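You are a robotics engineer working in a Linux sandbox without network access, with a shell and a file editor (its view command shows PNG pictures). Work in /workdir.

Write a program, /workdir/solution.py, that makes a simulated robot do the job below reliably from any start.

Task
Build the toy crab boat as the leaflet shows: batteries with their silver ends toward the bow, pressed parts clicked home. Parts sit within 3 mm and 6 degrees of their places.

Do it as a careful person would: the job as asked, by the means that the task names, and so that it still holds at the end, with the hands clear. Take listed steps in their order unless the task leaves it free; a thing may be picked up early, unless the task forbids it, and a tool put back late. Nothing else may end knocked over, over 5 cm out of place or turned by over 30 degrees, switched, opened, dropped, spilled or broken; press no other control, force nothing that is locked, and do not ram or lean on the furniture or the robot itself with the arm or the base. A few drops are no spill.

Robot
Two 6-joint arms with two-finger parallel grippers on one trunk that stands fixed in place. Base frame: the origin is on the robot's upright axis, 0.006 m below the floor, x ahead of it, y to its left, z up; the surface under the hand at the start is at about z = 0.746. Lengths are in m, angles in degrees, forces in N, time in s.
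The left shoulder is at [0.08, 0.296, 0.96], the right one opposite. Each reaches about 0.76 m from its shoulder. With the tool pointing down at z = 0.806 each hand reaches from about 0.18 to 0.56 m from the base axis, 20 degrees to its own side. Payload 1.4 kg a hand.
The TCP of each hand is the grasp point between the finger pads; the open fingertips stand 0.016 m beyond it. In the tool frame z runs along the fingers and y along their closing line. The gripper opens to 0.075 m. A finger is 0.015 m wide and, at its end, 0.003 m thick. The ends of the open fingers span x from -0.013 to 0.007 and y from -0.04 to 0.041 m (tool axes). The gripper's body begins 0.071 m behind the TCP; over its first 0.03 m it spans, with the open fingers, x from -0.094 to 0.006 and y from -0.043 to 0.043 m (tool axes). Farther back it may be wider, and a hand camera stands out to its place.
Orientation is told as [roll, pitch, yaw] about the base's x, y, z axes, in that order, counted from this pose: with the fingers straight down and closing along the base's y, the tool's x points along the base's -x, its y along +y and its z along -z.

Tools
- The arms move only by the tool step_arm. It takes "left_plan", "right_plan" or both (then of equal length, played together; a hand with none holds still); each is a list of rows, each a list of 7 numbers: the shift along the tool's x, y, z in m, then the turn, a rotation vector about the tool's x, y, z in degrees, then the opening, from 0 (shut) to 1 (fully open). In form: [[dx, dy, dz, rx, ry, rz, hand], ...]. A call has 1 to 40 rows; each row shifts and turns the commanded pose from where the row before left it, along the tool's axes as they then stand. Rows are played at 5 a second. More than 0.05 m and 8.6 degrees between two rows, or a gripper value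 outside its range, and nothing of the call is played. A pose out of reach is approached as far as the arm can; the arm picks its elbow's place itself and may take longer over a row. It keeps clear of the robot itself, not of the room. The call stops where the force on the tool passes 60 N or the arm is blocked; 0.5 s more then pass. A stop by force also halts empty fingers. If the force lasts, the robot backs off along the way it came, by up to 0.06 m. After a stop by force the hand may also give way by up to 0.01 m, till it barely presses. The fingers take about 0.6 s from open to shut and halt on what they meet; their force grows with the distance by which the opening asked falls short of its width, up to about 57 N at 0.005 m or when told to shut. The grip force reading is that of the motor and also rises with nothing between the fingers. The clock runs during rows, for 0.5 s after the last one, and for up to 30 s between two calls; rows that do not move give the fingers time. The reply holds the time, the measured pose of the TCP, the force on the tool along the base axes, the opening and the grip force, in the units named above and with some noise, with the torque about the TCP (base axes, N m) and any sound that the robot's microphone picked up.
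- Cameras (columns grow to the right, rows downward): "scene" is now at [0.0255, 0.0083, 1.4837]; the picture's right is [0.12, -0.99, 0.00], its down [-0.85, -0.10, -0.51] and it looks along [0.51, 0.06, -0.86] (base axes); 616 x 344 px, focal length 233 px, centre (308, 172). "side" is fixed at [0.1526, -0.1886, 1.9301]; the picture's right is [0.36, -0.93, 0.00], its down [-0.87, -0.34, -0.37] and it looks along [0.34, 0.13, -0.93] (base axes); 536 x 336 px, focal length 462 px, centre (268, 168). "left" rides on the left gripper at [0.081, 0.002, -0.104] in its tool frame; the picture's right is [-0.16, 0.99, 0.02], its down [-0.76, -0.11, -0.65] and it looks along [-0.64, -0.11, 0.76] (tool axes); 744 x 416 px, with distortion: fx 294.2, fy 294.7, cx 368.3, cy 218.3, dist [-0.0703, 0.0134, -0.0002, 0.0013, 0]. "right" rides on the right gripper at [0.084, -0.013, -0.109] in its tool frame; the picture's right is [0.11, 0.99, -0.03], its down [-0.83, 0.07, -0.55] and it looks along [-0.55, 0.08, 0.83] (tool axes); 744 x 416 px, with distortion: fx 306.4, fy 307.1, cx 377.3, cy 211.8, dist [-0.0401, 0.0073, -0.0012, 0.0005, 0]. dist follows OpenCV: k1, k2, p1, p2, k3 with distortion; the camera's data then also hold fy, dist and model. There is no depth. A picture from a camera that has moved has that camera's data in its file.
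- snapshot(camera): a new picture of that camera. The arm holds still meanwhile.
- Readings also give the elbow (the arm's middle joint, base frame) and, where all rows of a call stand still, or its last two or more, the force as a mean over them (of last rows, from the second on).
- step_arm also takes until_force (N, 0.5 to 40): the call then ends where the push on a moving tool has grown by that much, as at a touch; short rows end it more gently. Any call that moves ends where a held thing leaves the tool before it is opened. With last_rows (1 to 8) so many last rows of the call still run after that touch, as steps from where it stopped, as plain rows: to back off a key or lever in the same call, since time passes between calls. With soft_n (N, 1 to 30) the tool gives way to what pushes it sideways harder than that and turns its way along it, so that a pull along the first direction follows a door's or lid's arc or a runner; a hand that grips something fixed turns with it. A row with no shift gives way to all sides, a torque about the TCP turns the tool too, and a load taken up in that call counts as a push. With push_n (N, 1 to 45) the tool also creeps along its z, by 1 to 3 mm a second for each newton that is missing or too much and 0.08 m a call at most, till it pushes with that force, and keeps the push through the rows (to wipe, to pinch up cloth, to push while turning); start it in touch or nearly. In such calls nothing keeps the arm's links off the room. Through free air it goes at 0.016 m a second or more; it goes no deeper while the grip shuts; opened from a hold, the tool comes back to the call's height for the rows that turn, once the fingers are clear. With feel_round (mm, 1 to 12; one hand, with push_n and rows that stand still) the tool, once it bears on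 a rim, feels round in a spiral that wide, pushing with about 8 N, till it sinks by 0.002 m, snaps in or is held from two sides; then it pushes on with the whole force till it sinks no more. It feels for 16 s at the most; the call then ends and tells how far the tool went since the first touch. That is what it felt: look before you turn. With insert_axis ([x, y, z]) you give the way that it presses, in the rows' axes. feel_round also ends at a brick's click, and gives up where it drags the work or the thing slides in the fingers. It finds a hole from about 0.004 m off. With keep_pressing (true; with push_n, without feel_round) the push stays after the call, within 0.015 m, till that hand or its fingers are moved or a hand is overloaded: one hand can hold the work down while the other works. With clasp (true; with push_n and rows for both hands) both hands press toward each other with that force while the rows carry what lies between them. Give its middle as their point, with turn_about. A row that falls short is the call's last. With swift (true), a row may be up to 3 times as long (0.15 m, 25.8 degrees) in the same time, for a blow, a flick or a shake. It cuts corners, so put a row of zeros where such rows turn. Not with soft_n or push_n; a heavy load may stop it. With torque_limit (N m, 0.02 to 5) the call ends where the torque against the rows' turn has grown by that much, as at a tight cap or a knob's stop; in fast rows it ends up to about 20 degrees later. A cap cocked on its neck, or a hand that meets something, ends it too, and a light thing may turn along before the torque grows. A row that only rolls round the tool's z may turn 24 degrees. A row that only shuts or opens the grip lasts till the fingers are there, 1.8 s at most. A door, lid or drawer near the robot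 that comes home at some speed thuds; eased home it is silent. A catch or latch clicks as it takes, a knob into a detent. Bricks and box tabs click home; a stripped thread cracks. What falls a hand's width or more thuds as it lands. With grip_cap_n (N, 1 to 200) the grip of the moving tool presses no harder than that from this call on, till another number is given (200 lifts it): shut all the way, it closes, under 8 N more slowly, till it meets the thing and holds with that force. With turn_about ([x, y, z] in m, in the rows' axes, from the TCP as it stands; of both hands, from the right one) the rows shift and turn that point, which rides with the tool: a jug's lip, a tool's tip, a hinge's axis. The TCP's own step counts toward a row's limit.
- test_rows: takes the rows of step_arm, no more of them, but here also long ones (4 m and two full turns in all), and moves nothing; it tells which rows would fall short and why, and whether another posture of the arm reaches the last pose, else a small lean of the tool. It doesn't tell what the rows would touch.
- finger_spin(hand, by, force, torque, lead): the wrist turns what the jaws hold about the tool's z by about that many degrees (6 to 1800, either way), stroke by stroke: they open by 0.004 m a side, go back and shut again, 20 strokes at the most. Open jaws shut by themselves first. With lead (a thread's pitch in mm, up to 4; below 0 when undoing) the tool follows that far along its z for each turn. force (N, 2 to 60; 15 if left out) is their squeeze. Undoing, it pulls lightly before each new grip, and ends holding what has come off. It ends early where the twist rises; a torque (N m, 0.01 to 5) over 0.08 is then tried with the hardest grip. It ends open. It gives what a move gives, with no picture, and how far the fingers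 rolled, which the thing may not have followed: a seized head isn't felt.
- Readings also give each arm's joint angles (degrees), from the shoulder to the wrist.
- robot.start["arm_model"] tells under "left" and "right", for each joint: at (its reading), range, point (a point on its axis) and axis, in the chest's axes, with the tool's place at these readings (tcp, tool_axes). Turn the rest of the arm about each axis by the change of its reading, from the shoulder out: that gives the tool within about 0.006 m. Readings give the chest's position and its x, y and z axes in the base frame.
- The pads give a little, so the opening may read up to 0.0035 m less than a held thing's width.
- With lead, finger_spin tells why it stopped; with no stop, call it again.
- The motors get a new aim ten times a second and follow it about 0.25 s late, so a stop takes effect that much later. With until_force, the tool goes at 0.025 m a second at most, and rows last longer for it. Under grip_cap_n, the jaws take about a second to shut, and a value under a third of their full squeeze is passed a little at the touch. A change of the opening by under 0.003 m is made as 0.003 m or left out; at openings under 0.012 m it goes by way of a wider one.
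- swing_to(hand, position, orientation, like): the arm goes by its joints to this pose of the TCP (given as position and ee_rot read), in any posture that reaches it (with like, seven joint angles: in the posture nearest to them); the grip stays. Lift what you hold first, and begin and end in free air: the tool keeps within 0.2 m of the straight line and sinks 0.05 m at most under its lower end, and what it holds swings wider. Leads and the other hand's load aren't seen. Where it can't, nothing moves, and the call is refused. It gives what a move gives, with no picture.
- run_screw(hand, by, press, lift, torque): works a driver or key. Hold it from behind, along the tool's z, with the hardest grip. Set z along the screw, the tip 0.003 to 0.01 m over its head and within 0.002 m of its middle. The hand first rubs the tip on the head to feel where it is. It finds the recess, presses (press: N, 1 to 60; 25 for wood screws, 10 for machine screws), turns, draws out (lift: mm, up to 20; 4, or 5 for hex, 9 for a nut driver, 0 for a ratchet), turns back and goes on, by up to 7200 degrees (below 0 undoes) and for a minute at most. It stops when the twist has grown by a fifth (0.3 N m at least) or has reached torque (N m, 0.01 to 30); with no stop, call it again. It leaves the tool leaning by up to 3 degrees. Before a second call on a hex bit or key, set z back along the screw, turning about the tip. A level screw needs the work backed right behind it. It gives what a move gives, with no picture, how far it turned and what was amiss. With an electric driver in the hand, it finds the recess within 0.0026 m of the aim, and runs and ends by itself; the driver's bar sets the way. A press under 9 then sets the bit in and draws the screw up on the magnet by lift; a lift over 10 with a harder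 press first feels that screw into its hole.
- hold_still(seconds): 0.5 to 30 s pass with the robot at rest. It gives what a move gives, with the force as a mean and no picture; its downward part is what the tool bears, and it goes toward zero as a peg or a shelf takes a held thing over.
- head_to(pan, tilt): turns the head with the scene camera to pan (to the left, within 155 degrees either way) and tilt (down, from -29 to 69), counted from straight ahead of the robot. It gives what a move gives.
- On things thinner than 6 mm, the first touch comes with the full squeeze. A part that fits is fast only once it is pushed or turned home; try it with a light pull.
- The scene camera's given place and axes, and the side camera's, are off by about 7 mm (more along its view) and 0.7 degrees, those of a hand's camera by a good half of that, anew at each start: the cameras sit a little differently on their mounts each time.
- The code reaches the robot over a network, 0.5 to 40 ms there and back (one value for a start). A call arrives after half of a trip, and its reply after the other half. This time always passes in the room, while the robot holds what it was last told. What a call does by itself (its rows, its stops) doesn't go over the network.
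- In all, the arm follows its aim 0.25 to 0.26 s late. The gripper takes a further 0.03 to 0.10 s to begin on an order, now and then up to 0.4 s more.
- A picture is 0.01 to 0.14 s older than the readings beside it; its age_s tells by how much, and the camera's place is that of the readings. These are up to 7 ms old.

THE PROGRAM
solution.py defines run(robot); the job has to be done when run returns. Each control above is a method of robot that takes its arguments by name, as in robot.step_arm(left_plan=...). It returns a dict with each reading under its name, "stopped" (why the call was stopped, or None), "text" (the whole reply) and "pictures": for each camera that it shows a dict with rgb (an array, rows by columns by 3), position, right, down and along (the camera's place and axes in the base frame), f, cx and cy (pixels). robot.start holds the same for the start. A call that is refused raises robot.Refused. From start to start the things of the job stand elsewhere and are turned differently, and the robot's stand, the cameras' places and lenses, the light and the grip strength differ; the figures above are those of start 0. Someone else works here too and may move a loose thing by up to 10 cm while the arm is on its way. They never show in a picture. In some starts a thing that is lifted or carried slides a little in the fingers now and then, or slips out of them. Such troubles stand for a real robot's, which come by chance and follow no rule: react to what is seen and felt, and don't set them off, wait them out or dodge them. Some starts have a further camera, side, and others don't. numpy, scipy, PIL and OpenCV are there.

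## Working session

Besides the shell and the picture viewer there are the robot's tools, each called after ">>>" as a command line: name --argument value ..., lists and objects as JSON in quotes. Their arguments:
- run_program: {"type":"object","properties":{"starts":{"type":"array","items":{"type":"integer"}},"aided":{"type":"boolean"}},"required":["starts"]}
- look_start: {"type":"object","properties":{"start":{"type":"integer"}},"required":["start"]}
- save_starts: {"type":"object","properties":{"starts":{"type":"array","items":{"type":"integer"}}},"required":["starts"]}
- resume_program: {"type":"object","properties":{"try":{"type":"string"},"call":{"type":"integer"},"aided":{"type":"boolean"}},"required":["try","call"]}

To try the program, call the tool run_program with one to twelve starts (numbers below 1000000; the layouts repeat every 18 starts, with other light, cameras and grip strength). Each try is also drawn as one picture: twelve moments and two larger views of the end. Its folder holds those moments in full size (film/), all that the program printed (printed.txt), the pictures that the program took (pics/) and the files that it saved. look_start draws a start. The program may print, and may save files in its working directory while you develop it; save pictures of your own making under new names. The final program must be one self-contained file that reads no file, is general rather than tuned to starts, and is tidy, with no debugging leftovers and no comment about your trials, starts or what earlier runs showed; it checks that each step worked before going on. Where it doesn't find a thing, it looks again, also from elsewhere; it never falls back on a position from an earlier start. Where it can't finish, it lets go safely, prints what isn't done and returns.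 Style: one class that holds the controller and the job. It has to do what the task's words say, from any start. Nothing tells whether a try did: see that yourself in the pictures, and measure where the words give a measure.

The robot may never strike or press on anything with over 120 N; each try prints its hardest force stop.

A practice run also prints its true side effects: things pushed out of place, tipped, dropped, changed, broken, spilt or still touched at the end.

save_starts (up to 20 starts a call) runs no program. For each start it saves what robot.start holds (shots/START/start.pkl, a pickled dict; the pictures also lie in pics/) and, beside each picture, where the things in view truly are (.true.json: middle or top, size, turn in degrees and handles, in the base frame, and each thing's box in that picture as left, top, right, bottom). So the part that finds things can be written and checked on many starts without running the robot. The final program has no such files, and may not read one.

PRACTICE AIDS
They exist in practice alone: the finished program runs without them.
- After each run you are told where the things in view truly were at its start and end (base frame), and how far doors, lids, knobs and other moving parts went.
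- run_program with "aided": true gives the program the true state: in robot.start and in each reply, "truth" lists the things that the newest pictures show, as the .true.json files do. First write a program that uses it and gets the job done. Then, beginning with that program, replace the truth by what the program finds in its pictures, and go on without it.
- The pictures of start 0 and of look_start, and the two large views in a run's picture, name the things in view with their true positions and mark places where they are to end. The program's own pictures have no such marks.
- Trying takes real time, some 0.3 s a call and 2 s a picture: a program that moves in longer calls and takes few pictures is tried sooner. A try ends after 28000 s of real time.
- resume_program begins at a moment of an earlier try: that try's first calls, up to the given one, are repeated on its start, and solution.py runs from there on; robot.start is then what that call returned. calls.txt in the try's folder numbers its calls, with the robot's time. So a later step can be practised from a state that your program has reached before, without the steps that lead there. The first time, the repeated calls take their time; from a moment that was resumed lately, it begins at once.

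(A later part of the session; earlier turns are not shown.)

```bash
cd /workdir && wc -l src/*.py && cat src/64_handle.py
```

```text
   104 src/00_head.py
   111 src/10_arm.py
   174 src/20_camera.py
   132 src/30_mesh.py
   212 src/35_shapes.py
    29 src/37_robot.py
   180 src/40_edges.py
   309 src/45_find.py
   517 src/50_plan.py
   169 src/60_control.py
   147 src/62_look.py
    96 src/63_survey.py
   380 src/64_handle.py
   206 src/66_job.py
  2766 total
    # ------------------------------------------------------------ taking and leaving parts

    def set_fingers(self, arm, opening, **options):
        arm.asked = opening
        self.play(arm, [arm.aim] * 4, **options)

    def holding(self, arm):
        """Whether the hand still has its part; keeps the part's pose up to date."""
        part = arm.held
        if part:
            part.pose = self.tool(arm) @ arm.grasp
            if arm.opening < min(arm.width - 4, 2.5):
                lowest = carry(part.pose, part.mesh.corners)[:, 2].min()
                part.pose = shift(z=ground_under(part.pose[None, :3, 3], self.others(part))[0][0] - lowest) @ part.pose
                part.sure, arm.held = False, None
        return bool(arm.held)

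    def let_go(self, arm):
        """Opens the hand a little, then as wide as leaves it most room, and draws it back along its fingers."""
        self.holding(arm)
        arm.held = None
        way, obstacles = self.tool(arm) @ shift(z=[0, -8, -25, -BACK_OFF]), self.obstacles(arm)
        openings = np.clip(arm.width + np.array([24, 18, 12, 8, 5]), arm.opening + 5, FULL_OPENING)
        rooms = [ball_room(obstacles, way, hand_balls(arm, opening), 10, False).min() for opening in openings]
        self.set_fingers(arm, openings[-1])
        self.set_fingers(arm, openings[np.argmax(rooms)])
        self.slide(arm, shift(z=2) @ self.tool(arm) @ shift(z=-BACK_OFF))

    def sight(self, arm, part):
        """Fits a part to a picture of the hand that is about to touch it, unless it is hidden there.

        Gives its pose as that arm reckons it, and how well it fits."""
        view, known = self.look(arm), part.pose
        reckoned = view.pose
        fit = self.refit(part, [view], upright_spread(known, 2, 0.7, 0.7, 4))
        if fit.counts[0] < 25:
            part.pose = known
            return known, 1
        return reckoned @ inverse(view.pose) @ part.pose, fit.scores[0]

    def reach(self, arm, tool, loose=1, pace=12):
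        """Goes straight to a tool pose, and settles the pads there."""
        if apart(tool, self.tool(arm))[0] > 4:
            self.slide(arm, tool, pace)
        self.settle(arm, tool @ PAD, PAD, np.diag([1, 1, 0.6, 40, 40, 40]) / loose, 5)

    def approach(self, part, move, side):
        """Takes the hand to its place at a part from one side; gives the part's pose in the hand, or None."""
        arm, start = move.arm, part.pose
        self.park(self.other(arm))
        arm.asked = move.opening
        if not self.travel(arm, solve_arm(arm.root, pose(at=BACK_OFF * side) @ start @ move.grip)):
            return None
        reckoned, score = self.sight(arm, part)
        far, turned = apart(part.pose @ move.grip, start @ move.grip)
        if score < 0.27 or far > 8 or turned > 12:
            part.pose, part.sure = start, False
            return None
        for back, loose in ((16, 2.5 if move.opening else 1.2), (0, 1), (0, 1)):
            if not back and reach_doubt(arm.joints) > 1:
                closer, score = self.sight(arm, part)
                reckoned = closer if 0.27 < score < 1 else reckoned
            self.reach(arm, pose(at=back * side) @ reckoned @ move.grip, loose)
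        return inverse(self.tool(arm)) @ reckoned

    def pick(self, part, move):
        """Takes a part as planned and lifts it; tells whether the hand has it."""
        arm, grasp = move.arm, self.approach(part, move, -(part.pose @ move.grip)[:3, 2])
        if grasp is None:
            return False
        for squeeze in (7, 40):
            self.set_fingers(arm, 0, grip_cap_n=squeeze)
        if move.centre is not None:
            line, centre = grasp[:3, :3] @ move.grip[:3, 1], carry(grasp, move.centre)
            grasp = pose(at=centre * (1, 0, 1)) @ nudge([0, 0, 0, *np.cross(line, Y)]) @ pose(at=-centre) @ grasp
        arm.held, arm.grasp, arm.first_grasp, arm.width, arm.match = part, grasp, grasp, move.width, 1
        least, most = (-np.inf, 5) if move.centre is None else (-4.5, 2.5)
        if self.holding(arm) and least < arm.opening - move.width < most:
            opening = arm.opening
            self.slide(arm, shift(z=LIFT) @ self.tool(arm))
            if self.holding(arm):
                if abs(arm.opening - opening) > 0.5:
                    self.see_grasp(arm, [self.look(arm)])
                    arm.match = 1
                return True
        part.sure = False
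        self.let_go(arm)
        return False

    def see_grasp(self, arm, views, base=None):
        """Sees how the held part lies in the hand, whose own picture is the first; tells whether the part showed.

        A part that has slid between the pads is sought along them."""
        part, tool = arm.held, views[0].pose @ inverse(arm.mount)

        def guesses(doubt, grasps):
            return [(doubt, tool @ grasp, grasp_spread(part.mesh, grasp) / (1 if doubt else 5)) for grasp in grasps]

        likely = guesses(0, [arm.first_grasp]) + guesses(0.05, [arm.grasp])
        if base and arm.match == 1:
            likely += guesses(0.12, arm.grasp @ part.mimics)
        sags = pose(at=np.outer(np.arange(5, min(part.mesh.radius, 45), 5), -unit(tool[2, :3] * (1, 0, 1))))
        slides = PAD @ nudge(self.rng.normal(size=(20, 6)) * (4, 0, 4, 0, 0.2, 0)) @ inverse(PAD)
        slides = np.vstack([sags, slides]) @ arm.grasp
        fit = self.best_fit(part, views, likely, base, True, guesses(0.12, slides), np.clip(0.8 * arm.match, 0.2, 0.3))
        arm.grasp, arm.match = arm.mount @ inverse(views[0].pose) @ part.pose, fit.score
        arm.first_grasp = arm.grasp if fit.doubt else arm.first_grasp
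        return fit.score > 0.15

    def force_lead(self, arm, point, forces):
        """How far the aim has to be ahead of the joints for the hand to lean on a point with each force."""
        levers = np.degrees(jacobian(arm_frames(arm.root, self.posture(arm)), point)[:3]) / 1000
        return np.array(forces) @ levers / STIFFNESS

    def push(self, arm, point, forces, aim=None):
        """Leans on a point that the hand touches with one force after the other, on top of an aim."""
        aims = (arm.joints if aim is None else aim) + self.force_lead(arm, point, forces)
        allowed = apart(tool_pose(arm.root, aims), tool_pose(arm.root, arm.joints))[0] < MOST_LEAD
        return self.play(arm, np.clip([arm.aim, *aims[allowed]], JOINT_LOW - 3, JOINT_HIGH + 3))

    def set_down(self, arm, goal):
        """Puts the held part on the table."""
        part = arm.held
        if self.travel(arm, solve_arm(arm.root, shift(z=LIFT) @ goal @ inverse(arm.grasp))) and self.holding(arm):
            planned = goal @ inverse(arm.grasp)
            self.see_grasp(arm, [self.look(arm)])
            if apart(planned @ arm.grasp, goal)[1] > 8:
                goal = shift(z=-carry(planned @ arm.grasp, part.mesh.corners)[:, 2].min()) @ planned @ arm.grasp
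            self.slide(arm, shift(z=5) @ goal @ inverse(arm.grasp))
            self.settle(arm, shift(z=5) @ goal, arm.grasp, np.diag([.2, .2, .4, 50, 50, 10]), 4)
            self.slide(arm, shift(z=-2) @ goal @ inverse(arm.grasp), 4)
            self.push(arm, goal[:3, 3], [0 * Z])
            if self.holding(arm):
                self.let_go(arm)
                part.pose = levelled(part, part.pose)

    def rake(self, part, move):
        """Slides a part over the table with the shut fingers."""
        arm = move.arm
        if self.approach(part, move, Z) is not None:
            start, tip = self.tool(arm), carry(self.tool(arm), FINGERTIP)
            forces = np.outer(np.arange(8) > 0, unit(move.stroke)) - 2.5 * Z
            postures = solve_arm(arm.root, pose(at=np.linspace(0, move.stroke, 8) - 3 * Z) @ start)
            self.glide(arm, postures + self.force_lead(arm, tip, forces), 3)
            gone = (carry(self.tool(arm), FINGERTIP) - tip) * (1, 1, 0)
            self.slide(arm, shift(z=LIFT) @ self.tool(arm))
            part.pose, part.sure = pose(at=0.7 * gone) @ part.pose, False

    # ------------------------------------------------------------ putting parts in

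    def line_up(self, arm, step):
        """Sees the held part and its seat with both cameras; gives the seat as this arm reckons it, or None."""
        views = [self.look(arm), self.look(self.other(arm))]
        reckoned = views[0].pose
        if not self.holding(arm):
            return None
        self.see_boat(views, arm.held)
        seen, seat = self.see_grasp(arm, views, self.named(step.base)), self.seat_of(arm.held, step)
        return reckoned @ inverse(views[0].pose) @ seat if seen and apart(seat, arm.held.pose)[1] < 25 else None

    def shoulder_arc(self, arm, point, rise):
        """The turn of the shoulder that raises a point by so much: its degrees and its pose."""
        frames = arm_frames(arm.root, self.posture(arm))
        degrees = rise / jacobian(frames, point)[2, 1]
        return degrees, frames[1] @ turn(Y, degrees) @ inverse(frames[1])

    def hover(self, arm, mouth, loose):
        """Settles the held part where the shoulder alone will take it down into its seat's mouth."""
        over = self.shoulder_arc(arm, mouth[:3, 3], 5)[1] @ mouth
        drift = (over - mouth)[:2, 3] / 5
        swing = np.clip(arm.held.mesh.radius * (arm.held.kind != "mast"), 15, 120) / 0.5
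        allowed = np.diag([1 / 0.4, 1 / 0.4, 1 / 2.5, max(swing / 3, 30), max(swing / 3, 30), swing]) / loose
        allowed[:2, 2] = -drift * allowed[0, 0]
        return self.settle(arm, over, arm.grasp, allowed)

    def height_over(self, arm, seat):
        return (self.tool(arm) @ arm.grasp - seat)[2, 3]

    def bow(self, arm, point, rise):
        """Raises or lowers a point by the shoulder alone, so that the other joints stay stuck where they are."""
        shoulder, degrees = np.eye(6)[1], self.shoulder_arc(arm, point, rise)[0]
        lead = friction_lead(arm.joints, np.sign(degrees))[1]
        start = self.resting_aim(arm) * (1 - shoulder) + arm.joints * shoulder
        self.play(arm, start + np.outer(lead + degrees * np.array([0, .25, .5, .75, 1, 1]), shoulder))

    def twist_in(self, arm, seat):
        """Lowers the deck and twists it to and fro till it has sunk over both its pegs; tells whether it has."""
        self.bow(arm, seat[:3, 3], -self.height_over(arm, seat))
        aim, wrist, last = arm.aim, np.eye(6)[5], 0
        for twist in (0, *TWISTS):
            if self.height_over(arm, seat) > 2.5:
                self.push(arm, seat[:3, 3], -2 * Z, aim + np.outer([*np.linspace(last, twist, 4), twist], wrist))
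                last = twist
        self.play(arm, [np.where(wrist, arm.joints, aim)])
        return self.height_over(arm, seat) < 3.4

    def rub(self, arm, seat, depth):
        """Leans a part that rests on its seat's rim this way and that, ever harder, till it has sunk to that depth."""
        point, aim, last = seat[:3, 3], arm.aim, 0 * Z
        ways = turn(Z, heading(point - arm.root[:3, 3]))[:3, :2].T
        along, across = -np.sign(ways @ (self.tool(arm) @ arm.grasp - seat)[:3, 3])[:, None] * ways
        for way, beyond in ((along, -0.7), (across, 1.5), (-across, 1.5), (across, -0.3), (along, 0.7), (-along, 0.7)):
            for force in np.outer((1.2, 1.6, 2, 2.5, 3, 3.5), way):
                off = (self.tool(arm) @ arm.grasp - seat)[:3, 3]
                if off[2] > depth and off @ way < beyond and not self.clicks:
                    if not self.push(arm, point, [*np.linspace(last, force, 3 + int(length(force - last)))[1:], force], aim):
                        return
                    last = force
        self.push(arm, point, [last / 2, 0 * Z, 0 * Z], aim)

    def caught(self, arm, step):
        """Whether the held light is seen to be on its peg, on which it hardly sinks before it is pressed."""
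        part, views = arm.held, [self.look(arm), self.look(self.other(arm))]
        if not self.holding(arm):
            return False
        self.see_boat(views, part)
        part.pose = views[0].pose @ inverse(arm.mount) @ arm.grasp
        self.refit(part, views, grasp_spread(part.mesh, arm.grasp) / 20, self.named(step.base), True)
        off = (part.pose - self.seat_of(part, step))[:3, 3]
        return length(off[:2]) < (2.2 if off[2] < step.entry * self.scale - 1.2 else 1.3)

    def insert(self, arm, step, seat):
        """Lowers the held part from over its seat; tells whether it went in."""
        if step.kind == "deck":
            return self.twist_in(arm, seat) or self.clicks > 0
        entry, point = step.entry * self.scale, seat[:3, 3]
        self.bow(arm, point, entry - 4 - self.height_over(arm, seat))
        if self.height_over(arm, seat) > entry - 2.5:
            self.push(arm, point, np.outer([1, 2, 2], -Z), arm.aim)
        if step.kind in SIDE_LIGHTS:
            return self.clicks > 0 or self.caught(arm, step)
        if entry - 2.5 < self.height_over(arm, seat) < entry + 5:
            self.rub(arm, seat, entry - 2.5)
        if step.drop + 2 < self.height_over(arm, seat) < entry - 1.5:
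            self.slide(arm, shift(z=step.drop - self.height_over(arm, seat)) @ self.tool(arm), 3)
        if step.drop + 1 < self.height_over(arm, seat) < entry - 1.5 and not len(step.press):
            self.press_home(arm, (3,))
        return self.height_over(arm, seat) < entry - 1.5 or self.clicks > 0

    def press_home(self, arm, forces):
        """Presses down harder and harder, leaning a little the hand's way, till something clicks."""
        frames = arm_frames(arm.root, self.posture(arm))
        point = carry(frames[6], FINGERTIP)
        lean = unit(point - frames[3, :3, 3]) * (1, 1, 0)
        way, aim, last = lean * min(1, 0.18 / length(lean)) - Z, arm.aim, 0
        for force in forces:
            if not self.clicks:
                if not self.push(arm, point, np.outer([*np.linspace(last, force, 4)[1:], force], way), aim):
                    return
                last = force
        self.push(arm, point, np.outer(np.linspace(last, 0, 5)[1:], way), aim)

    def watch(self, arm, goal, entry, eyes):
        """Takes the other hand's camera to where it sees the held part go to its goal, and adds that place to the eyes."""
        part, watcher, tool = arm.held, self.other(arm), goal @ inverse(arm.grasp)
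        worker = [arm_bodies(arm_frames(arm.root, solve_arm(arm.root, place)), arm.opening, arm.mount, False)
                  for place in (shift(z=entry) @ tool, tool, tool @ shift(z=-BACK_OFF))]
        points = carry(shift(z=[0, entry + 5]) @ goal, surface_points(part.mesh, 40)[0]).reshape(-1, 3)
        watcher.asked = 0
        obstacles = obstacles_of(sum(worker, self.scene() + [self.trunk]))
        for _ in range(3):
            plan = plan_view(watcher, points, self.others(part) + worker[0], obstacles,
                             [(tool @ arm.mount)[:3, 3]] + eyes[-1:], 130 + 80 * (part.kind in BIG), self.rng)
            if plan.posture is not None and self.travel(watcher, plan.posture):
                eyes.append((self.tool(watcher) @ watcher.mount)[:3, 3])
                return
            self.park(watcher)

    def thread(self, arm, step, goal):
        """Lines the held part up and lowers it, again and again a little aside, till it goes in.

        Gives how high over its seat it has come to rest, or None."""
        entry, obstacles, eyes, miss = step.entry * self.scale, obstacles_of(self.others(arm.held)), [], 0
        outward = turn(Z, heading(goal[:3, 3] - arm.root[:3, 3]))[:3, 0]
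        for attempt, asides in enumerate(PROBES):
            if (attempt % 2 == 0 or miss > 10) and self.holding(arm):
                self.watch(arm, goal, entry, eyes)
            for loose in (2, 1, 1, 1)[attempt > 0:]:
                seat, was = self.line_up(arm, step), self.tool(arm)
                if seat is None or not self.fits_in(arm, shift(z=step.drop + np.array([2, entry])) @ seat, obstacles):
                    return None
                mouth = shift(z=entry - 0.5) @ seat
                if apart(seat, was @ arm.grasp)[1] > 2.5:
                    self.slide(arm, shift(z=9) @ mouth @ inverse(arm.grasp), 4)
                miss = self.hover(arm, mouth, loose)
                far, turned = apart(was, self.tool(arm))
                if np.isinf(miss) or loose == 1 and miss < 2 and far * reach_doubt(arm.joints) < 4 and turned < 3:
                    break
            for number, aside in enumerate(asides):
                miss = self.hover(arm, pose(at=aside * outward) @ mouth, 1) if number else miss
                if miss > 10 or not self.holding(arm):
                    break
                if self.insert(arm, step, seat):
                    return self.height_over(arm, seat) if self.holding(arm) else None
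                self.bow(arm, seat[:3, 3], 6)
                self.swing(arm, np.clip(arm.aim, JOINT_LOW - 2, JOINT_HIGH + 2))
        return None

    def seat(self, part, step, move):
        """Takes the held part to its seat, with the other hand's camera watching, and puts it in."""
        arm, entry, goal = move.arm, step.entry * self.scale, shift(z=-step.drop) @ move.goal
        if not (self.travel(arm, solve_arm(arm.root, shift(z=entry + 25) @ move.goal @ inverse(arm.grasp))) and self.holding(arm)):
            return
        self.slide(arm, shift(z=entry + 14) @ goal @ inverse(arm.grasp))
        height, eyes = self.thread(arm, step, goal), [arm, self.other(arm)]
        if height is not None and len(step.press) and not self.clicks:
            self.park(eyes.pop())
            self.press_home(arm, (3, 7, 12, 18) + (26, 34, 42) * (part.kind in BIG))
            if step.kind in SIDE_LIGHTS and not self.clicks:
                if self.caught(arm, step):
                    self.press_home(arm, (10, 18, 24, 30, 36, 42))
                else:
                    height = None
        if height is None:
            self.slide(arm, shift(z=20) @ self.tool(arm))
            self.park(self.other(arm))
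            return
        self.push(arm, goal[:3, 3], [-Z])
        self.let_go(arm)
        self.check_seat(part, step, [self.look(one) for one in eyes], height > step.drop + 0.5)

    def fits_in(self, arm, places, obstacles):
        """Whether the hand reaches, and has room, with its part in all of these places."""
        tools = places @ inverse(arm.grasp)
        return (joint_room(solve_arm(arm.root, tools) - arm.faults[0]).min() > -1
                and ball_room(obstacles, tools, hand_balls(arm, arm.opening), 1).min() > -1)

    def tamp(self, part, step):
        """Presses a part that lies in its seat with the shut fingers, till it clicks."""
        for point in self.scale * step.press:
            if part.clicked or not self.engaged(part, step):
                return
            point = carry(inverse(self.seat_of(part, step)) @ self.goal_of(step), point)
            obstacles = obstacles_of(self.scene() + [self.trunk])
            move = cheapest(plan_tamp(arm, part, point, obstacles, self.rng) for arm in self.arms.values())
            if move:
                if self.approach(part, move, Z) is not None:
                    self.bow(move.arm, carry(part.pose, point), -5)
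                    self.press_home(move.arm, (4, 10, 17, 25) + (33, 40, 47, 54) * (part.kind not in SIDE_LIGHTS))
                    self.slide(move.arm, shift(z=BACK_OFF) @ self.tool(move.arm))
                self.check_seat(part, step, [self.look(move.arm)])

    def swivel(self, part, step):
        """Turns a part on its peg: the fingers lead it loosely by a flat and then shut on it; tells whether they could."""
        flat = Record(twins=AS_IT_IS, axis=None, grips=grips_of(part, self.scale, self.arms["left"], FLATS))
        obstacles = obstacles_of(self.others(part) + [self.trunk])
        for share in (1, 0.5):
            goal = part.pose @ turn(Z, share * heading((inverse(part.pose) @ self.seat_of(part, step))[:3, 0]))
            move = best_move(self.arms.values(), flat, part.pose, goal[None], 0, obstacles)
            grasp = self.approach(part, move, -(part.pose @ move.grip)[:3, 2]) if move else None
            if grasp is not None:
                arm, swing = move.arm, turn(Z, heading((inverse(part.pose) @ goal)[:3, 0]))
                tool, arm.width, part.pose = self.tool(arm) @ grasp @ swing @ move.grip, move.width, part.pose @ swing
                self.set_fingers(arm, move.width + 8)
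                self.reach(arm, tool, 0.7, 4)
                self.set_fingers(arm, 0, grip_cap_n=10)
                self.let_go(arm)
                self.check_seat(part, step, [self.look(arm)])
                return True
        return False

    def check_seat(self, part, step, views=(), felt_high=False):
        """Sees how a part lies at its seat; it counts as seated unless another pose fits the pictures clearly better."""
        part.clicked = len(step.press) > 0 and self.clicks > 0
        views = views if part.clicked else self.close_views(part, views)
        self.see_boat(views, part)
        seat, swivels = self.seat_of(part, step), part.kind in FLATS
        snug, loose = (upright_spread(seat, *spread) + swivel_spread(part.mesh, 0 * Z, Z, 8 * swivels)
                       for spread in ((0.5, 0.4, 0.5, 1), (2, 3, 6, 6)))
        guesses = [(0, seat, snug)] + [(0.02, seat @ turn(Z, way), snug) for way in SWINGS if swivels]
        if not part.clicked:
            goal = self.goal_of(step)
            guesses += [(0.07, shift(z=rise) @ seat, loose) for rise in (0, step.entry / 2)]
            guesses += [(-0.02 if felt_high else 0.02, place @ inverse(goal) @ seat, 4 * snug)
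                        for place in goal @ cocked(part, step.entry)]
        part.sure = self.best_fit(part, views, guesses, self.named(step.base)).score > 0.25 or part.clicked
        off = carry(part.pose, part.mesh.middle) - carry(self.seat_of(part, step), part.mesh.middle)
        # A creel's round back doesn't show how it leans, but it lies this low only with its whole base in the frame.
        if part.clicked or part.kind == "creel" and length(off) < 2.5 and off[2] < 1.6:
            part.pose = self.seat_of(part, step)
```

```bash
cd /workdir && cat src/66_job.py && cat dev/m_base.py dev/m_q.py
```

```text
    # ------------------------------------------------------------ choosing moves

    def named(self, kind):
        return next(thing for thing in self.things if thing.kind == kind)

    def goal_of(self, step):
        """Where a step's part sits in the boat."""
        base = self.named(step.base)
        place = base.pose if base.fitted else self.goal_of(next(one for one in STEPS if one.kind == step.base))
        return place @ pose(at=self.scale * step.at)

    def seat_of(self, part, step):
        """Of the poses that look like the goal, the one nearest to the part's."""
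        seats = self.goal_of(step) @ lookalikes(part, 1)
        return seats[apart(seats, part.pose)[1].argmin()]

    def seated(self, part, step):
        middle = pose(at=part.mesh.middle)
        far, turned = apart(part.pose @ middle, self.seat_of(part, step) @ middle)
        return far < 2.2 and turned < (3 if part.kind in FLATS else 4)

    def engaged(self, part, step):
        """Whether a part has begun to go in all round, so that it can be pressed home."""
        off = carry(part.pose, part.mesh.corners) - carry(self.seat_of(part, step), part.mesh.corners)
        return length(off.mean(0)[:2]) < 5 and length(off).max() < 10 and off[:, 2].max() < step.entry * self.scale - 0.5

    def on_peg(self, part, step):
        goal = self.goal_of(step)
        return part.kind in FLATS and apart(part.pose, goal)[0] < 2.5 and angle(part.pose[:3, 2], goal[:3, 2]) < 4

    def errand(self, part, step):
        """What the planning of a part's way to its seat needs."""
        part.grips = part.grips or grips_of(part, self.scale, self.arms["left"])
        return Record(part=part, goals=shift(z=step.drop) @ self.goal_of(step) @ lookalikes(part, 10), rise=step.entry + 25,
                      obstacles=obstacles_of(self.others(part) + [self.trunk]))

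    def plan_direct(self, errand, start, limit=np.inf):
        return best_move(self.arms.values(), errand.part, start, errand.goals, errand.rise, errand.obstacles, limit)

    def onward_costs(self, errand, stops):
        """About what it costs to go on to the seat from each stop."""
        costs = link_costs(self.arms.values(), errand.part, stops, errand.goals, errand.rise, errand.obstacles)
        return np.minimum(costs, 100 + length(stops[:, :2, 3] - (380, 0)) / 20)

    def plan_stop(self, errand, limit=np.inf):
        """A move to a free place on the table from which the part can go on, if it costs less than limit."""
        arms, part, obstacles = self.arms.values(), errand.part, errand.obstacles
        starts = part.pose @ lookalikes(part, 10)
        lying = angle(starts[:, None, 2, :3], part.rests[:, 2, :3]).min(0).argmin()
        stops = free_stops(part, part.rests[sorted({0, lying})], self.top, obstacles, self.rng, 200)
        toward, onward = link_costs(arms, part, stops, starts, LIFT, obstacles), self.onward_costs(errand, stops)
        if onward.min() < 100 < min((toward + onward).min(), limit):
            onward = np.minimum(onward + 100, 100 + link_costs(arms, part, stops, stops[onward < 100], LIFT))
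        crowd = np.maximum(110 - obstacles[1].query(stops[:, :3, 3] + 90 * Z)[0], 0) / 20
        total, best, tried = toward + onward, None, 0
        for number in np.argsort(total + crowd):
            if tried >= (6 if limit < 100 else 30) or not total[number] < limit:
                break
            first, tried = best_move(arms, part, part.pose, stops[number] @ lookalikes(part, 10), LIFT, obstacles, limit), tried + 1
            if first:
                second = onward[number] < 100 and self.plan_direct(errand, first.goal, limit - first.cost)
                cost = first.cost + (second.cost if second else max(onward[number], 100))
                if cost < limit:
                    best, limit = first, cost
        return best

    def free_stop(self, errand, arm, start, grip):
        """A free place on the table where an arm can leave a part, lying as at start, that it holds by this grip."""
        part = errand.part
        middle = carry(start, part.mesh.middle)
        rest = shift(-middle[0], -middle[1], -carry(start, part.mesh.corners)[:, 2].min()) @ start
        stops = free_stops(part, rest[None], self.top, errand.obstacles, self.rng, 1500)
        tools = stops @ grip
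        cost = posture_cost(arm, np.array([tools, shift(z=LIFT) @ tools, tools @ shift(z=-BACK_OFF)])).max(0)
        cost[ball_room(errand.obstacles, shift(z=8) @ tools, hand_balls(arm, 60, True), 6) < 2] = np.inf
        kept = np.flatnonzero(np.isfinite(cost))[:150]
        return stops[kept[(cost[kept] + self.onward_costs(errand, stops[kept])).argmin()]] if len(kept) else None

    def plan_fetch(self, errand):
        """A move by a rough grip to a free place on the table."""
        move = cheapest(plan_snatch(arm, errand.part, errand.obstacles, self.rng) for arm in 3 * [*self.arms.values()])
        if not move or move.cost > 24 + 2 * errand.part.moves:
            return None
        move.goal = self.free_stop(errand, move.arm, errand.part.pose, move.grip)
        return None if move.goal is None else move

    # ------------------------------------------------------------ the job

    def advance(self, part, step, may_seat=True):
        """Makes the best next move with a part: to its seat, to a handier place, or a stroke; tells whether there was one."""
        errand, start = self.errand(part, step), part.pose
        part.moves += 1
        move = direct = may_seat and self.plan_direct(errand, start)
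        if not direct or direct.cost > (30 if part.kind == "mast" else 18):
            move = self.plan_stop(errand, 1.15 * direct.cost if direct else np.inf) or direct or self.plan_fetch(errand)
        if not move:
            move = cheapest(plan_rake(arm, part, self.top, errand.obstacles, self.rng) for arm in self.arms.values())
            if move:
                self.rake(part, move)
            return bool(move)
        arm = move.arm
        if self.pick(part, move):
            self.seat(part, step, move) if move is direct else self.set_down(arm, move.goal)
        for _ in range(3):
            if self.holding(arm):
                stop = self.free_stop(errand, arm, start @ move.grip @ arm.grasp, inverse(arm.grasp))
                self.set_down(arm, start if stop is None else stop)
                part.sure = False
        if move.centre is None:
            part.sure = False
        else:
            far, turned = apart(part.grips.tools, move.hold)
            part.grips.costs += 1.5 * (far < 12) * (turned < 20)
        return not arm.held

    def fetch(self, part):
        """Brings a part to a handier place ahead of its turn."""
        step = next(step for step in STEPS if step.kind == part.kind)
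        return (part.sure or self.locate(part)) and self.advance(part, step, False) and (part.sure or self.locate(part))

    def loose_parts(self):
        return [thing for thing in self.scene() if thing.kind in HOLDS and thing.kind not in BIG and not thing.fitted]

    def make_room(self, part):
        """Takes away the nearest loose part that may be in the way of another; tells whether it did."""
        near = sorted(self.loose_parts(), key=lambda thing: apart(thing.pose, part.pose)[0])
        return any(self.fetch(thing) for thing in near if 0 < apart(thing.pose, part.pose)[0] < 130 + part.mesh.radius)

    def gather(self):
        """Fetches the parts that would lie out of reach behind the finished boat."""
        boat = [new_thing(step.kind, self.scale, self.goal_of(step)) for step in STEPS]
        keel = carry(self.named("hull").pose, np.outer(np.linspace(-180, 180, 19), X))
        for _ in range(3):
            for part in sorted(self.loose_parts(), key=lambda thing: -length(thing.pose[:3, 3] - keel[9])):
                shoulder = min((arm.root for arm in self.arms.values()), key=lambda root: apart(root, part.pose)[0])
                line = np.linspace(part.pose[:2, 3], shoulder[:2, 3], 30)[3:]
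                if length(line[:, None] - keel[:, :2]).min() < 90:
                    part.grips = part.grips or grips_of(part, self.scale, self.arms["left"])
                    obstacles = obstacles_of(self.others(part) + boat)
                    if not best_move(self.arms.values(), part, part.pose, part.pose[None], LIFT, obstacles, 24):
                        self.fetch(part)

    def fit_part(self, part, step):
        """Does one step of the leaflet; whatever goes wrong, it looks and goes on from what it sees."""
        self.clicks = nudged = stuck = 0
        for _ in range(26):
            if stuck == 3 or any(arm.held for arm in self.arms.values()) or not (part.sure or self.locate(part)):
                break
            if self.seated(part, step) and (self.clicks or not len(step.press)):
                part.fitted = True
                break
            nudged += 1
            if nudged < 4 and len(step.press) and self.engaged(part, step):
                self.tamp(part, step)
            elif not (nudged < 6 and self.on_peg(part, step) and self.swivel(part, step)):
                nudged = 0
                if not self.advance(part, step):
                    if stuck:
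                        self.make_room(part)
                    part.sure, stuck = False, stuck + 1
        return part.fitted

    def review(self):
        """Sees that the parts that swivel have not been turned by the later steps; gives those that it can't set right."""
        undone = []
        for step in STEPS:
            if step.kind in FLATS:
                part = self.named(step.kind)
                part.fitted = False
                self.check_seat(part, step)
                undone += [] if self.fit_part(part, step) else [step]
        return undone

    def explore(self):
        """Calibrates the arms and finds the kit; tells whether the hull and the deck were found."""
        for _ in range(3):
            views = self.survey()
            self.find_table(views, self.calibrate(views))
            if self.find_big_things(views):
                self.find_parts(views)
                return True
        return False

    def assemble(self, steps):
        """Does the steps one after the other; gives those that are left undone."""
        for number, step in enumerate(steps):
            if step.kind == "deck":
                self.gather()
            spare = [thing for thing in self.things if thing.kind == step.kind and not thing.fitted]
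            if not self.fit_part(max(spare, key=lambda thing: thing.sure), step):
                return steps[number:]
        return self.review()

    def build(self):
        """Does the whole job and leaves the hands clear of it."""
        undone = self.assemble(STEPS) if self.explore() else STEPS
        for arm in self.arms.values():
            if self.holding(arm):
                self.slide(arm, shift(z=-2 * LIFT) @ self.tool(arm), until_force=15)
                self.let_go(arm)
            self.park(arm)
        print("Not fitted: " + ", ".join(step.kind for step in undone) if undone else "The boat is built.")


def run(robot):
    BoatBuilder(robot).build()
import pickle,time,os,glob,sys,functools,copy
np.set_printoptions(precision=1,suppress=True,linewidth=200);cv2.setNumThreads(1)
START=int(os.getcwd().split('start')[-1].split('_')[0]);T0=time.time();OUT=open('log.txt','w');DEV=Record(n=0,b=None,k=0,depth=0,pics=0,steps=17,truth={})
def P(*x): print('%4d %4.0f %4.0f'%(DEV.n,DEV.b.reply['t'] if DEV.b else 0,time.time()-T0)+' '*DEV.depth,*x,file=OUT,flush=True)
DEV.cap=1e9
class Skip(Exception): pass
class Spy:
    def __init__(s,r): s.r=r;s.start=r.start;s.Refused=r.Refused
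    def __getattr__(s,k):
        def f(**kw):
            if DEV.n>DEV.cap and not any(a.held for a in DEV.b.arms.values()) and sys._getframe(3).f_code.co_name=='look_at': raise Skip
            try: r=getattr(s.r,k)(**kw)
            except s.r.Refused as e: P('REFUSED',k,e);raise
            DEV.n+=1
            if k=='snapshot':
                DEV.pics+=1;DEV.truth=r.get('truth') or []
            else:
                for l in r['text'].split('\n'):
                    if l and not l.startswith(('t:','left_','right_','chest','head pan','stops so far')) and 'joints allow' not in l: P('!',l[:200])
            return r
        return f
def crop(v,at,size,n,lines):
    a=np.array(at)-v.pose[:3,3];d=length(a);a=a/d;r=unit(np.cross(a,Z));W=pose(np.stack([r,np.cross(a,r),a],1),v.pose[:3,3]);f=n*d/size
    y,x=np.mgrid[:n,:n];uv=to_pixels(v,carry(inverse(v.pose)@W,np.stack([(x-n/2)/f,(y-n/2)/f,1+0*x],-1))).astype(np.float32)
    im=(255*(cv2.remap(v.rgb,uv,None,cv2.INTER_CUBIC)/255)**.8).astype(np.uint8)
    for l in lines:
        if l.view is v:
            p=carry(inverse(W)@l.body.pose,l.edges.points)
            for q,w in zip(p[:,:2]/p[:,2:]*f+n/2,l.fit):
                if abs(q).max()<3000: cv2.circle(im,(int(q[0]*16),int(q[1]*16)),10,(255,0,255) if w<.25 else (0,255,255) if l.body is lines[0].body else (0,255,0),-1,cv2.LINE_AA,4)
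    return im
def where(p): return '%s up%s hd%.0f'%(p.pose[:3,3],p.pose[2,:3],heading(p.pose[:3,0])) if p.pose is not None else None
def mv(p,m): return '%s c%.0f w%.0f%s op%s tilt %.0f>%.0f to%s'%(m.arm.hand,m.cost,m.width,' S'*(m.centre is None),round(m.opening),angle((p.pose@m.grip)[:3,2],-Z),angle((m.goal@m.grip)[:3,2],-Z),m.goal[:3,3])
def hook(name,before=None,after=None):
    if not hasattr(BoatBuilder,name): return
    f=getattr(BoatBuilder,name)
    def g(s,*a,**k):
        c=before and before(s,*a,**k);DEV.depth+=1;r=f(s,*a,**k);DEV.depth-=1
        if after: after(s,r,c,*a,**k)
        return r
    setattr(BoatBuilder,name,g)
def save(s,*a):
    d={k:v for k,v in vars(s).items() if k not in('robot','reply','views','review')};keep=[(a,a.odds) for a in s.arms.values()]
    for a,_ in keep: a.odds=None
    pickle.dump(d,open('ck%d.pkl'%DEV.n,'wb'))
    for a,o in keep: a.odds=o
def slim(v): return Record(**{k:x for k,x in vars(v).items() if k not in('odds','code','grain','arms')})
def refit0(s,part,views,spread,base=None,held=False,**k):
    DEV.k+=1
    os.path.exists('fit%d.pkl'%DEV.n) or pickle.dump(Record(scale=s.scale,things=[(t.kind,t.pose,t is part,t is base,t.fitted) for t in s.scene() if t.kind!='leaflet'],views=[slim(v) for v in views],spread=spread,held=held),open('fit%d.pkl'%DEV.n,'wb'));return part.pose,[v.pose for v in views],base and base.pose
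def refit1(s,r,c,part,views,spread,base=None,held=False,**k):
    m=carry(part.pose,part.mesh.middle*(1,1,.3));P('refit',(100*np.array(r.scores)).astype(int),r.counts.astype(int),'mv',m-carry(c[0],part.mesh.middle*(1,1,.3)),'%.1f'%apart(c[0],part.pose)[1],'c',*[carry(v.pose@inverse(p),m)-m for v,p in zip(views+[base],c[1]+[c[2]])] if base else '')
    os.path.exists('fit%d.jpg'%DEV.n) or cv2.imwrite('fit%d.jpg'%DEV.n,np.hstack([crop(v,m,min(2*part.mesh.radius+40,110 if part.kind!='deck' else 400),330,r.lines) for v in views])[...,::-1])
hook('refit',refit0,refit1)
PL=open('plays.txt','w')
hook('play',lambda s,a,*x,**k:(a.joints,a.aim,sys._getframe(2).f_code.co_name),lambda s,r,c,a,*x,**k:print(DEV.n,c[2],a.hand,*np.r_[c[0],c[1],a.joints,a.aim,a.force,a.opening].round(3),file=PL,flush=True))
def capped(f):
    def g(s,p,st):
        DEV.cap=DEV.n+450
        try: r=f(s,p,st)
        except Skip: r=False
        DEV.cap=1e9;r or P('SKIPPED');return r or st.kind not in('deck','wheelhouse','roof') and not any(a.held for a in s.arms.values())
    return g
BoatBuilder.fit_part=capped(BoatBuilder.fit_part)
hook('search',lambda s,p,v,m,re:re==120 and setattr(DEV,'cap',min(DEV.cap,DEV.n+12)))
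hook('inspect',None,lambda s,r,c,p,pl:p.sure or pickle.dump(([slim(v) for v in r],p.kind,pl),open('insp%d.pkl'%DEV.n,'wb')))
hook('fit_part',lambda s,p,st:(save(s),P('=====',st.kind)),lambda s,r,c,p,st:P('=====',st.kind,bool(r)))
hook('gather',lambda s:(save(s),P('===== gather')),lambda s,r,c:P('===== gather',True))
hook('pick',lambda s,p,m:(save(s),P('pick',p.kind,where(p),mv(p,m))),lambda s,r,c,p,m:P('picked',r,'op %.1f'%m.arm.opening,m.arm.squeeze))
hook('rake',lambda s,p,m:(save(s),P('RAKE',p.kind,m.arm.hand,'c%.0f'%m.cost,m.stroke[:2].round(),where(p))))
hook('tamp',lambda s,p,st:(save(s),P('tamp')))
hook('swivel',lambda s,p,st:(save(s),P('swivel')),lambda s,r,*a:r or P('noswivel'))
hook('see_boat',lambda s,v,p:s.named('hull').pose,lambda s,r,c,v,p:(apart(c,s.named('hull').pose)[0]>3 or apart(c,s.named('hull').pose)[0]==0) and P('boat',(inverse(c)@s.named('hull').pose)[:3,3]))
hook('watch',lambda s,a,g,e,eyes:len(eyes),lambda s,r,c,a,g,e,eyes:len(eyes)>c or P('NOWATCH'))
hook('approach',None,lambda s,r,c,p,m,side:r is None and P('noappr'))
hook('fits_in',None,lambda s,r,c,*a:r or P('NOFIT'))
hook('see_grasp',lambda s,a,*x:(a.grasp,DEV.k),lambda s,r,c,a,*x:(not r or DEV.k-c[1]>9 or apart(c[0],a.grasp)[0]>4) and P('slid',r,DEV.k-c[1],np.array(apart(c[0],a.grasp))))
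hook('holding',lambda s,a:a.held,lambda s,r,c,a:c and not r and P('LOST'))
hook('settle',lambda s,*a,**k:DEV.n,lambda s,r,c,*a,**k:(r>1.4 or DEV.n-c>5) and P('settle',DEV.n-c,'%.1f'%r))
hook('travel',None,lambda s,r,c,a,g:r or P('NO WAY',a.hand,s.posture(a),g))
hook('locate',None,lambda s,r,c,p:P('locate',r,where(p)))
hook('search',None,lambda s,r,c,p,v,m,re:P('search',re,len(v),r and '%.2f'%r.score))
def mis(s,p,st): return six_of(inverse(s.seat_of(p,st))@p.pose)*[1,1,1,57,57,57]
hook('check_seat',None,lambda s,r,c,p,st,*v:P('misfit',mis(s,p,st),'' if p.sure else 'unsure'))
def off(s,a): return six_of(inverse(DEV.seat)@s.tool(a)@a.grasp)*[1,1,1,57,57,57]
hook('insert',lambda s,a,st,seat:setattr(DEV,'seat',seat),lambda s,r,c,a,st,seat:P('inserted',r,off(s,a),'entry %.1f'%(st.entry*s.scale)))
DEV.z=[]
def rt(s,a,seat,d): return ((s.tool(a)@a.grasp-seat)[:3,3]-(d+2.5)*Z)@turn(Z,heading(seat[:3,3]-a.root[:3,3]))[:3,:3]
hook('rub',lambda s,a,seat,d:(DEV.n,rt(s,a,seat,d)),lambda s,r,c,a,seat,d:P('rub',DEV.n-c[0],c[1],rt(s,a,seat,d)))
hook('caught',None,lambda s,r,c,a,st:P('caught',r,a.held and (a.held.pose-s.seat_of(a.held,st))[:3,3]))
hook('push',None,lambda s,r,c,a,pt,f,*x:DEV.z.append(round(-np.ravel(f)[-1])))
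hook('press_home',lambda s,*a:DEV.z.clear(),lambda s,r,c,a,*x:P('pressed',s.clicks>0,np.array(DEV.z[-2:-1]),'op %.1f'%a.opening))
class U(pickle.Unpickler):
    def find_class(s,m,n): return Record if n=='BoatBuilder' else super().find_class(m,n)
def quick(b):
    R=U(open(glob.glob(f'/workdir/runs/01[234]_start{START}')[0]+'/b.pkl','rb')).load();b.scale,b.top,b.trunk=R.scale,R.top,R.trunk
    b.things=[t if t.kind=='leaflet' else Record(**{**vars(new_thing(t.kind,b.scale,t.pose)),'sure':t.sure}) for t in R.things]
    for h,a in b.arms.items():
        r=R.arms[h];a.root,a.faults,a.mount,a.white=r.root,r.faults,r.mount,r.white;b.swing(a,mirrored(h,PARKED));a.asked=0;a.odds=paint_odds(a.white)
def begin(robot,resume=None):
    if robot.start['t']>0: robot.start['pictures']=pickle.load(open('/workdir/shots/0/start.pkl','rb'))['pictures']
    b=DEV.b=BoatBuilder(Spy(robot))
    if robot.start['t']>0:
        d,DEV.n,DEV.steps=[l for l in open('/workdir/dev/resume') if '_start%d '%START in l][-1].split();DEV.n=int(DEV.n);vars(b).update(pickle.load(open(f'/workdir/runs/{d}/ck{DEV.n}.pkl','rb')))
        for a in b.arms.values(): a.odds=paint_odds(a.white)
    elif START<18: quick(b)
    else: P('explored',b.explore(),'%.3f'%b.scale,[t.kind for t in b.things if t.kind!='leaflet' and not t.sure])
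    b.trunk.mesh=TRUNK_MESH;return b
def run(robot):
    b=begin(robot);done=sum(bool(t.fitted) for t in b.things if t.kind not in('hull','leaflet'))
    if done+int(DEV.steps)<17: b.review=lambda:[]
    left=b.assemble(STEPS[done:done+int(DEV.steps)]);P('LEFT',len(left))
    for a in b.arms.values(): b.park(a)
```

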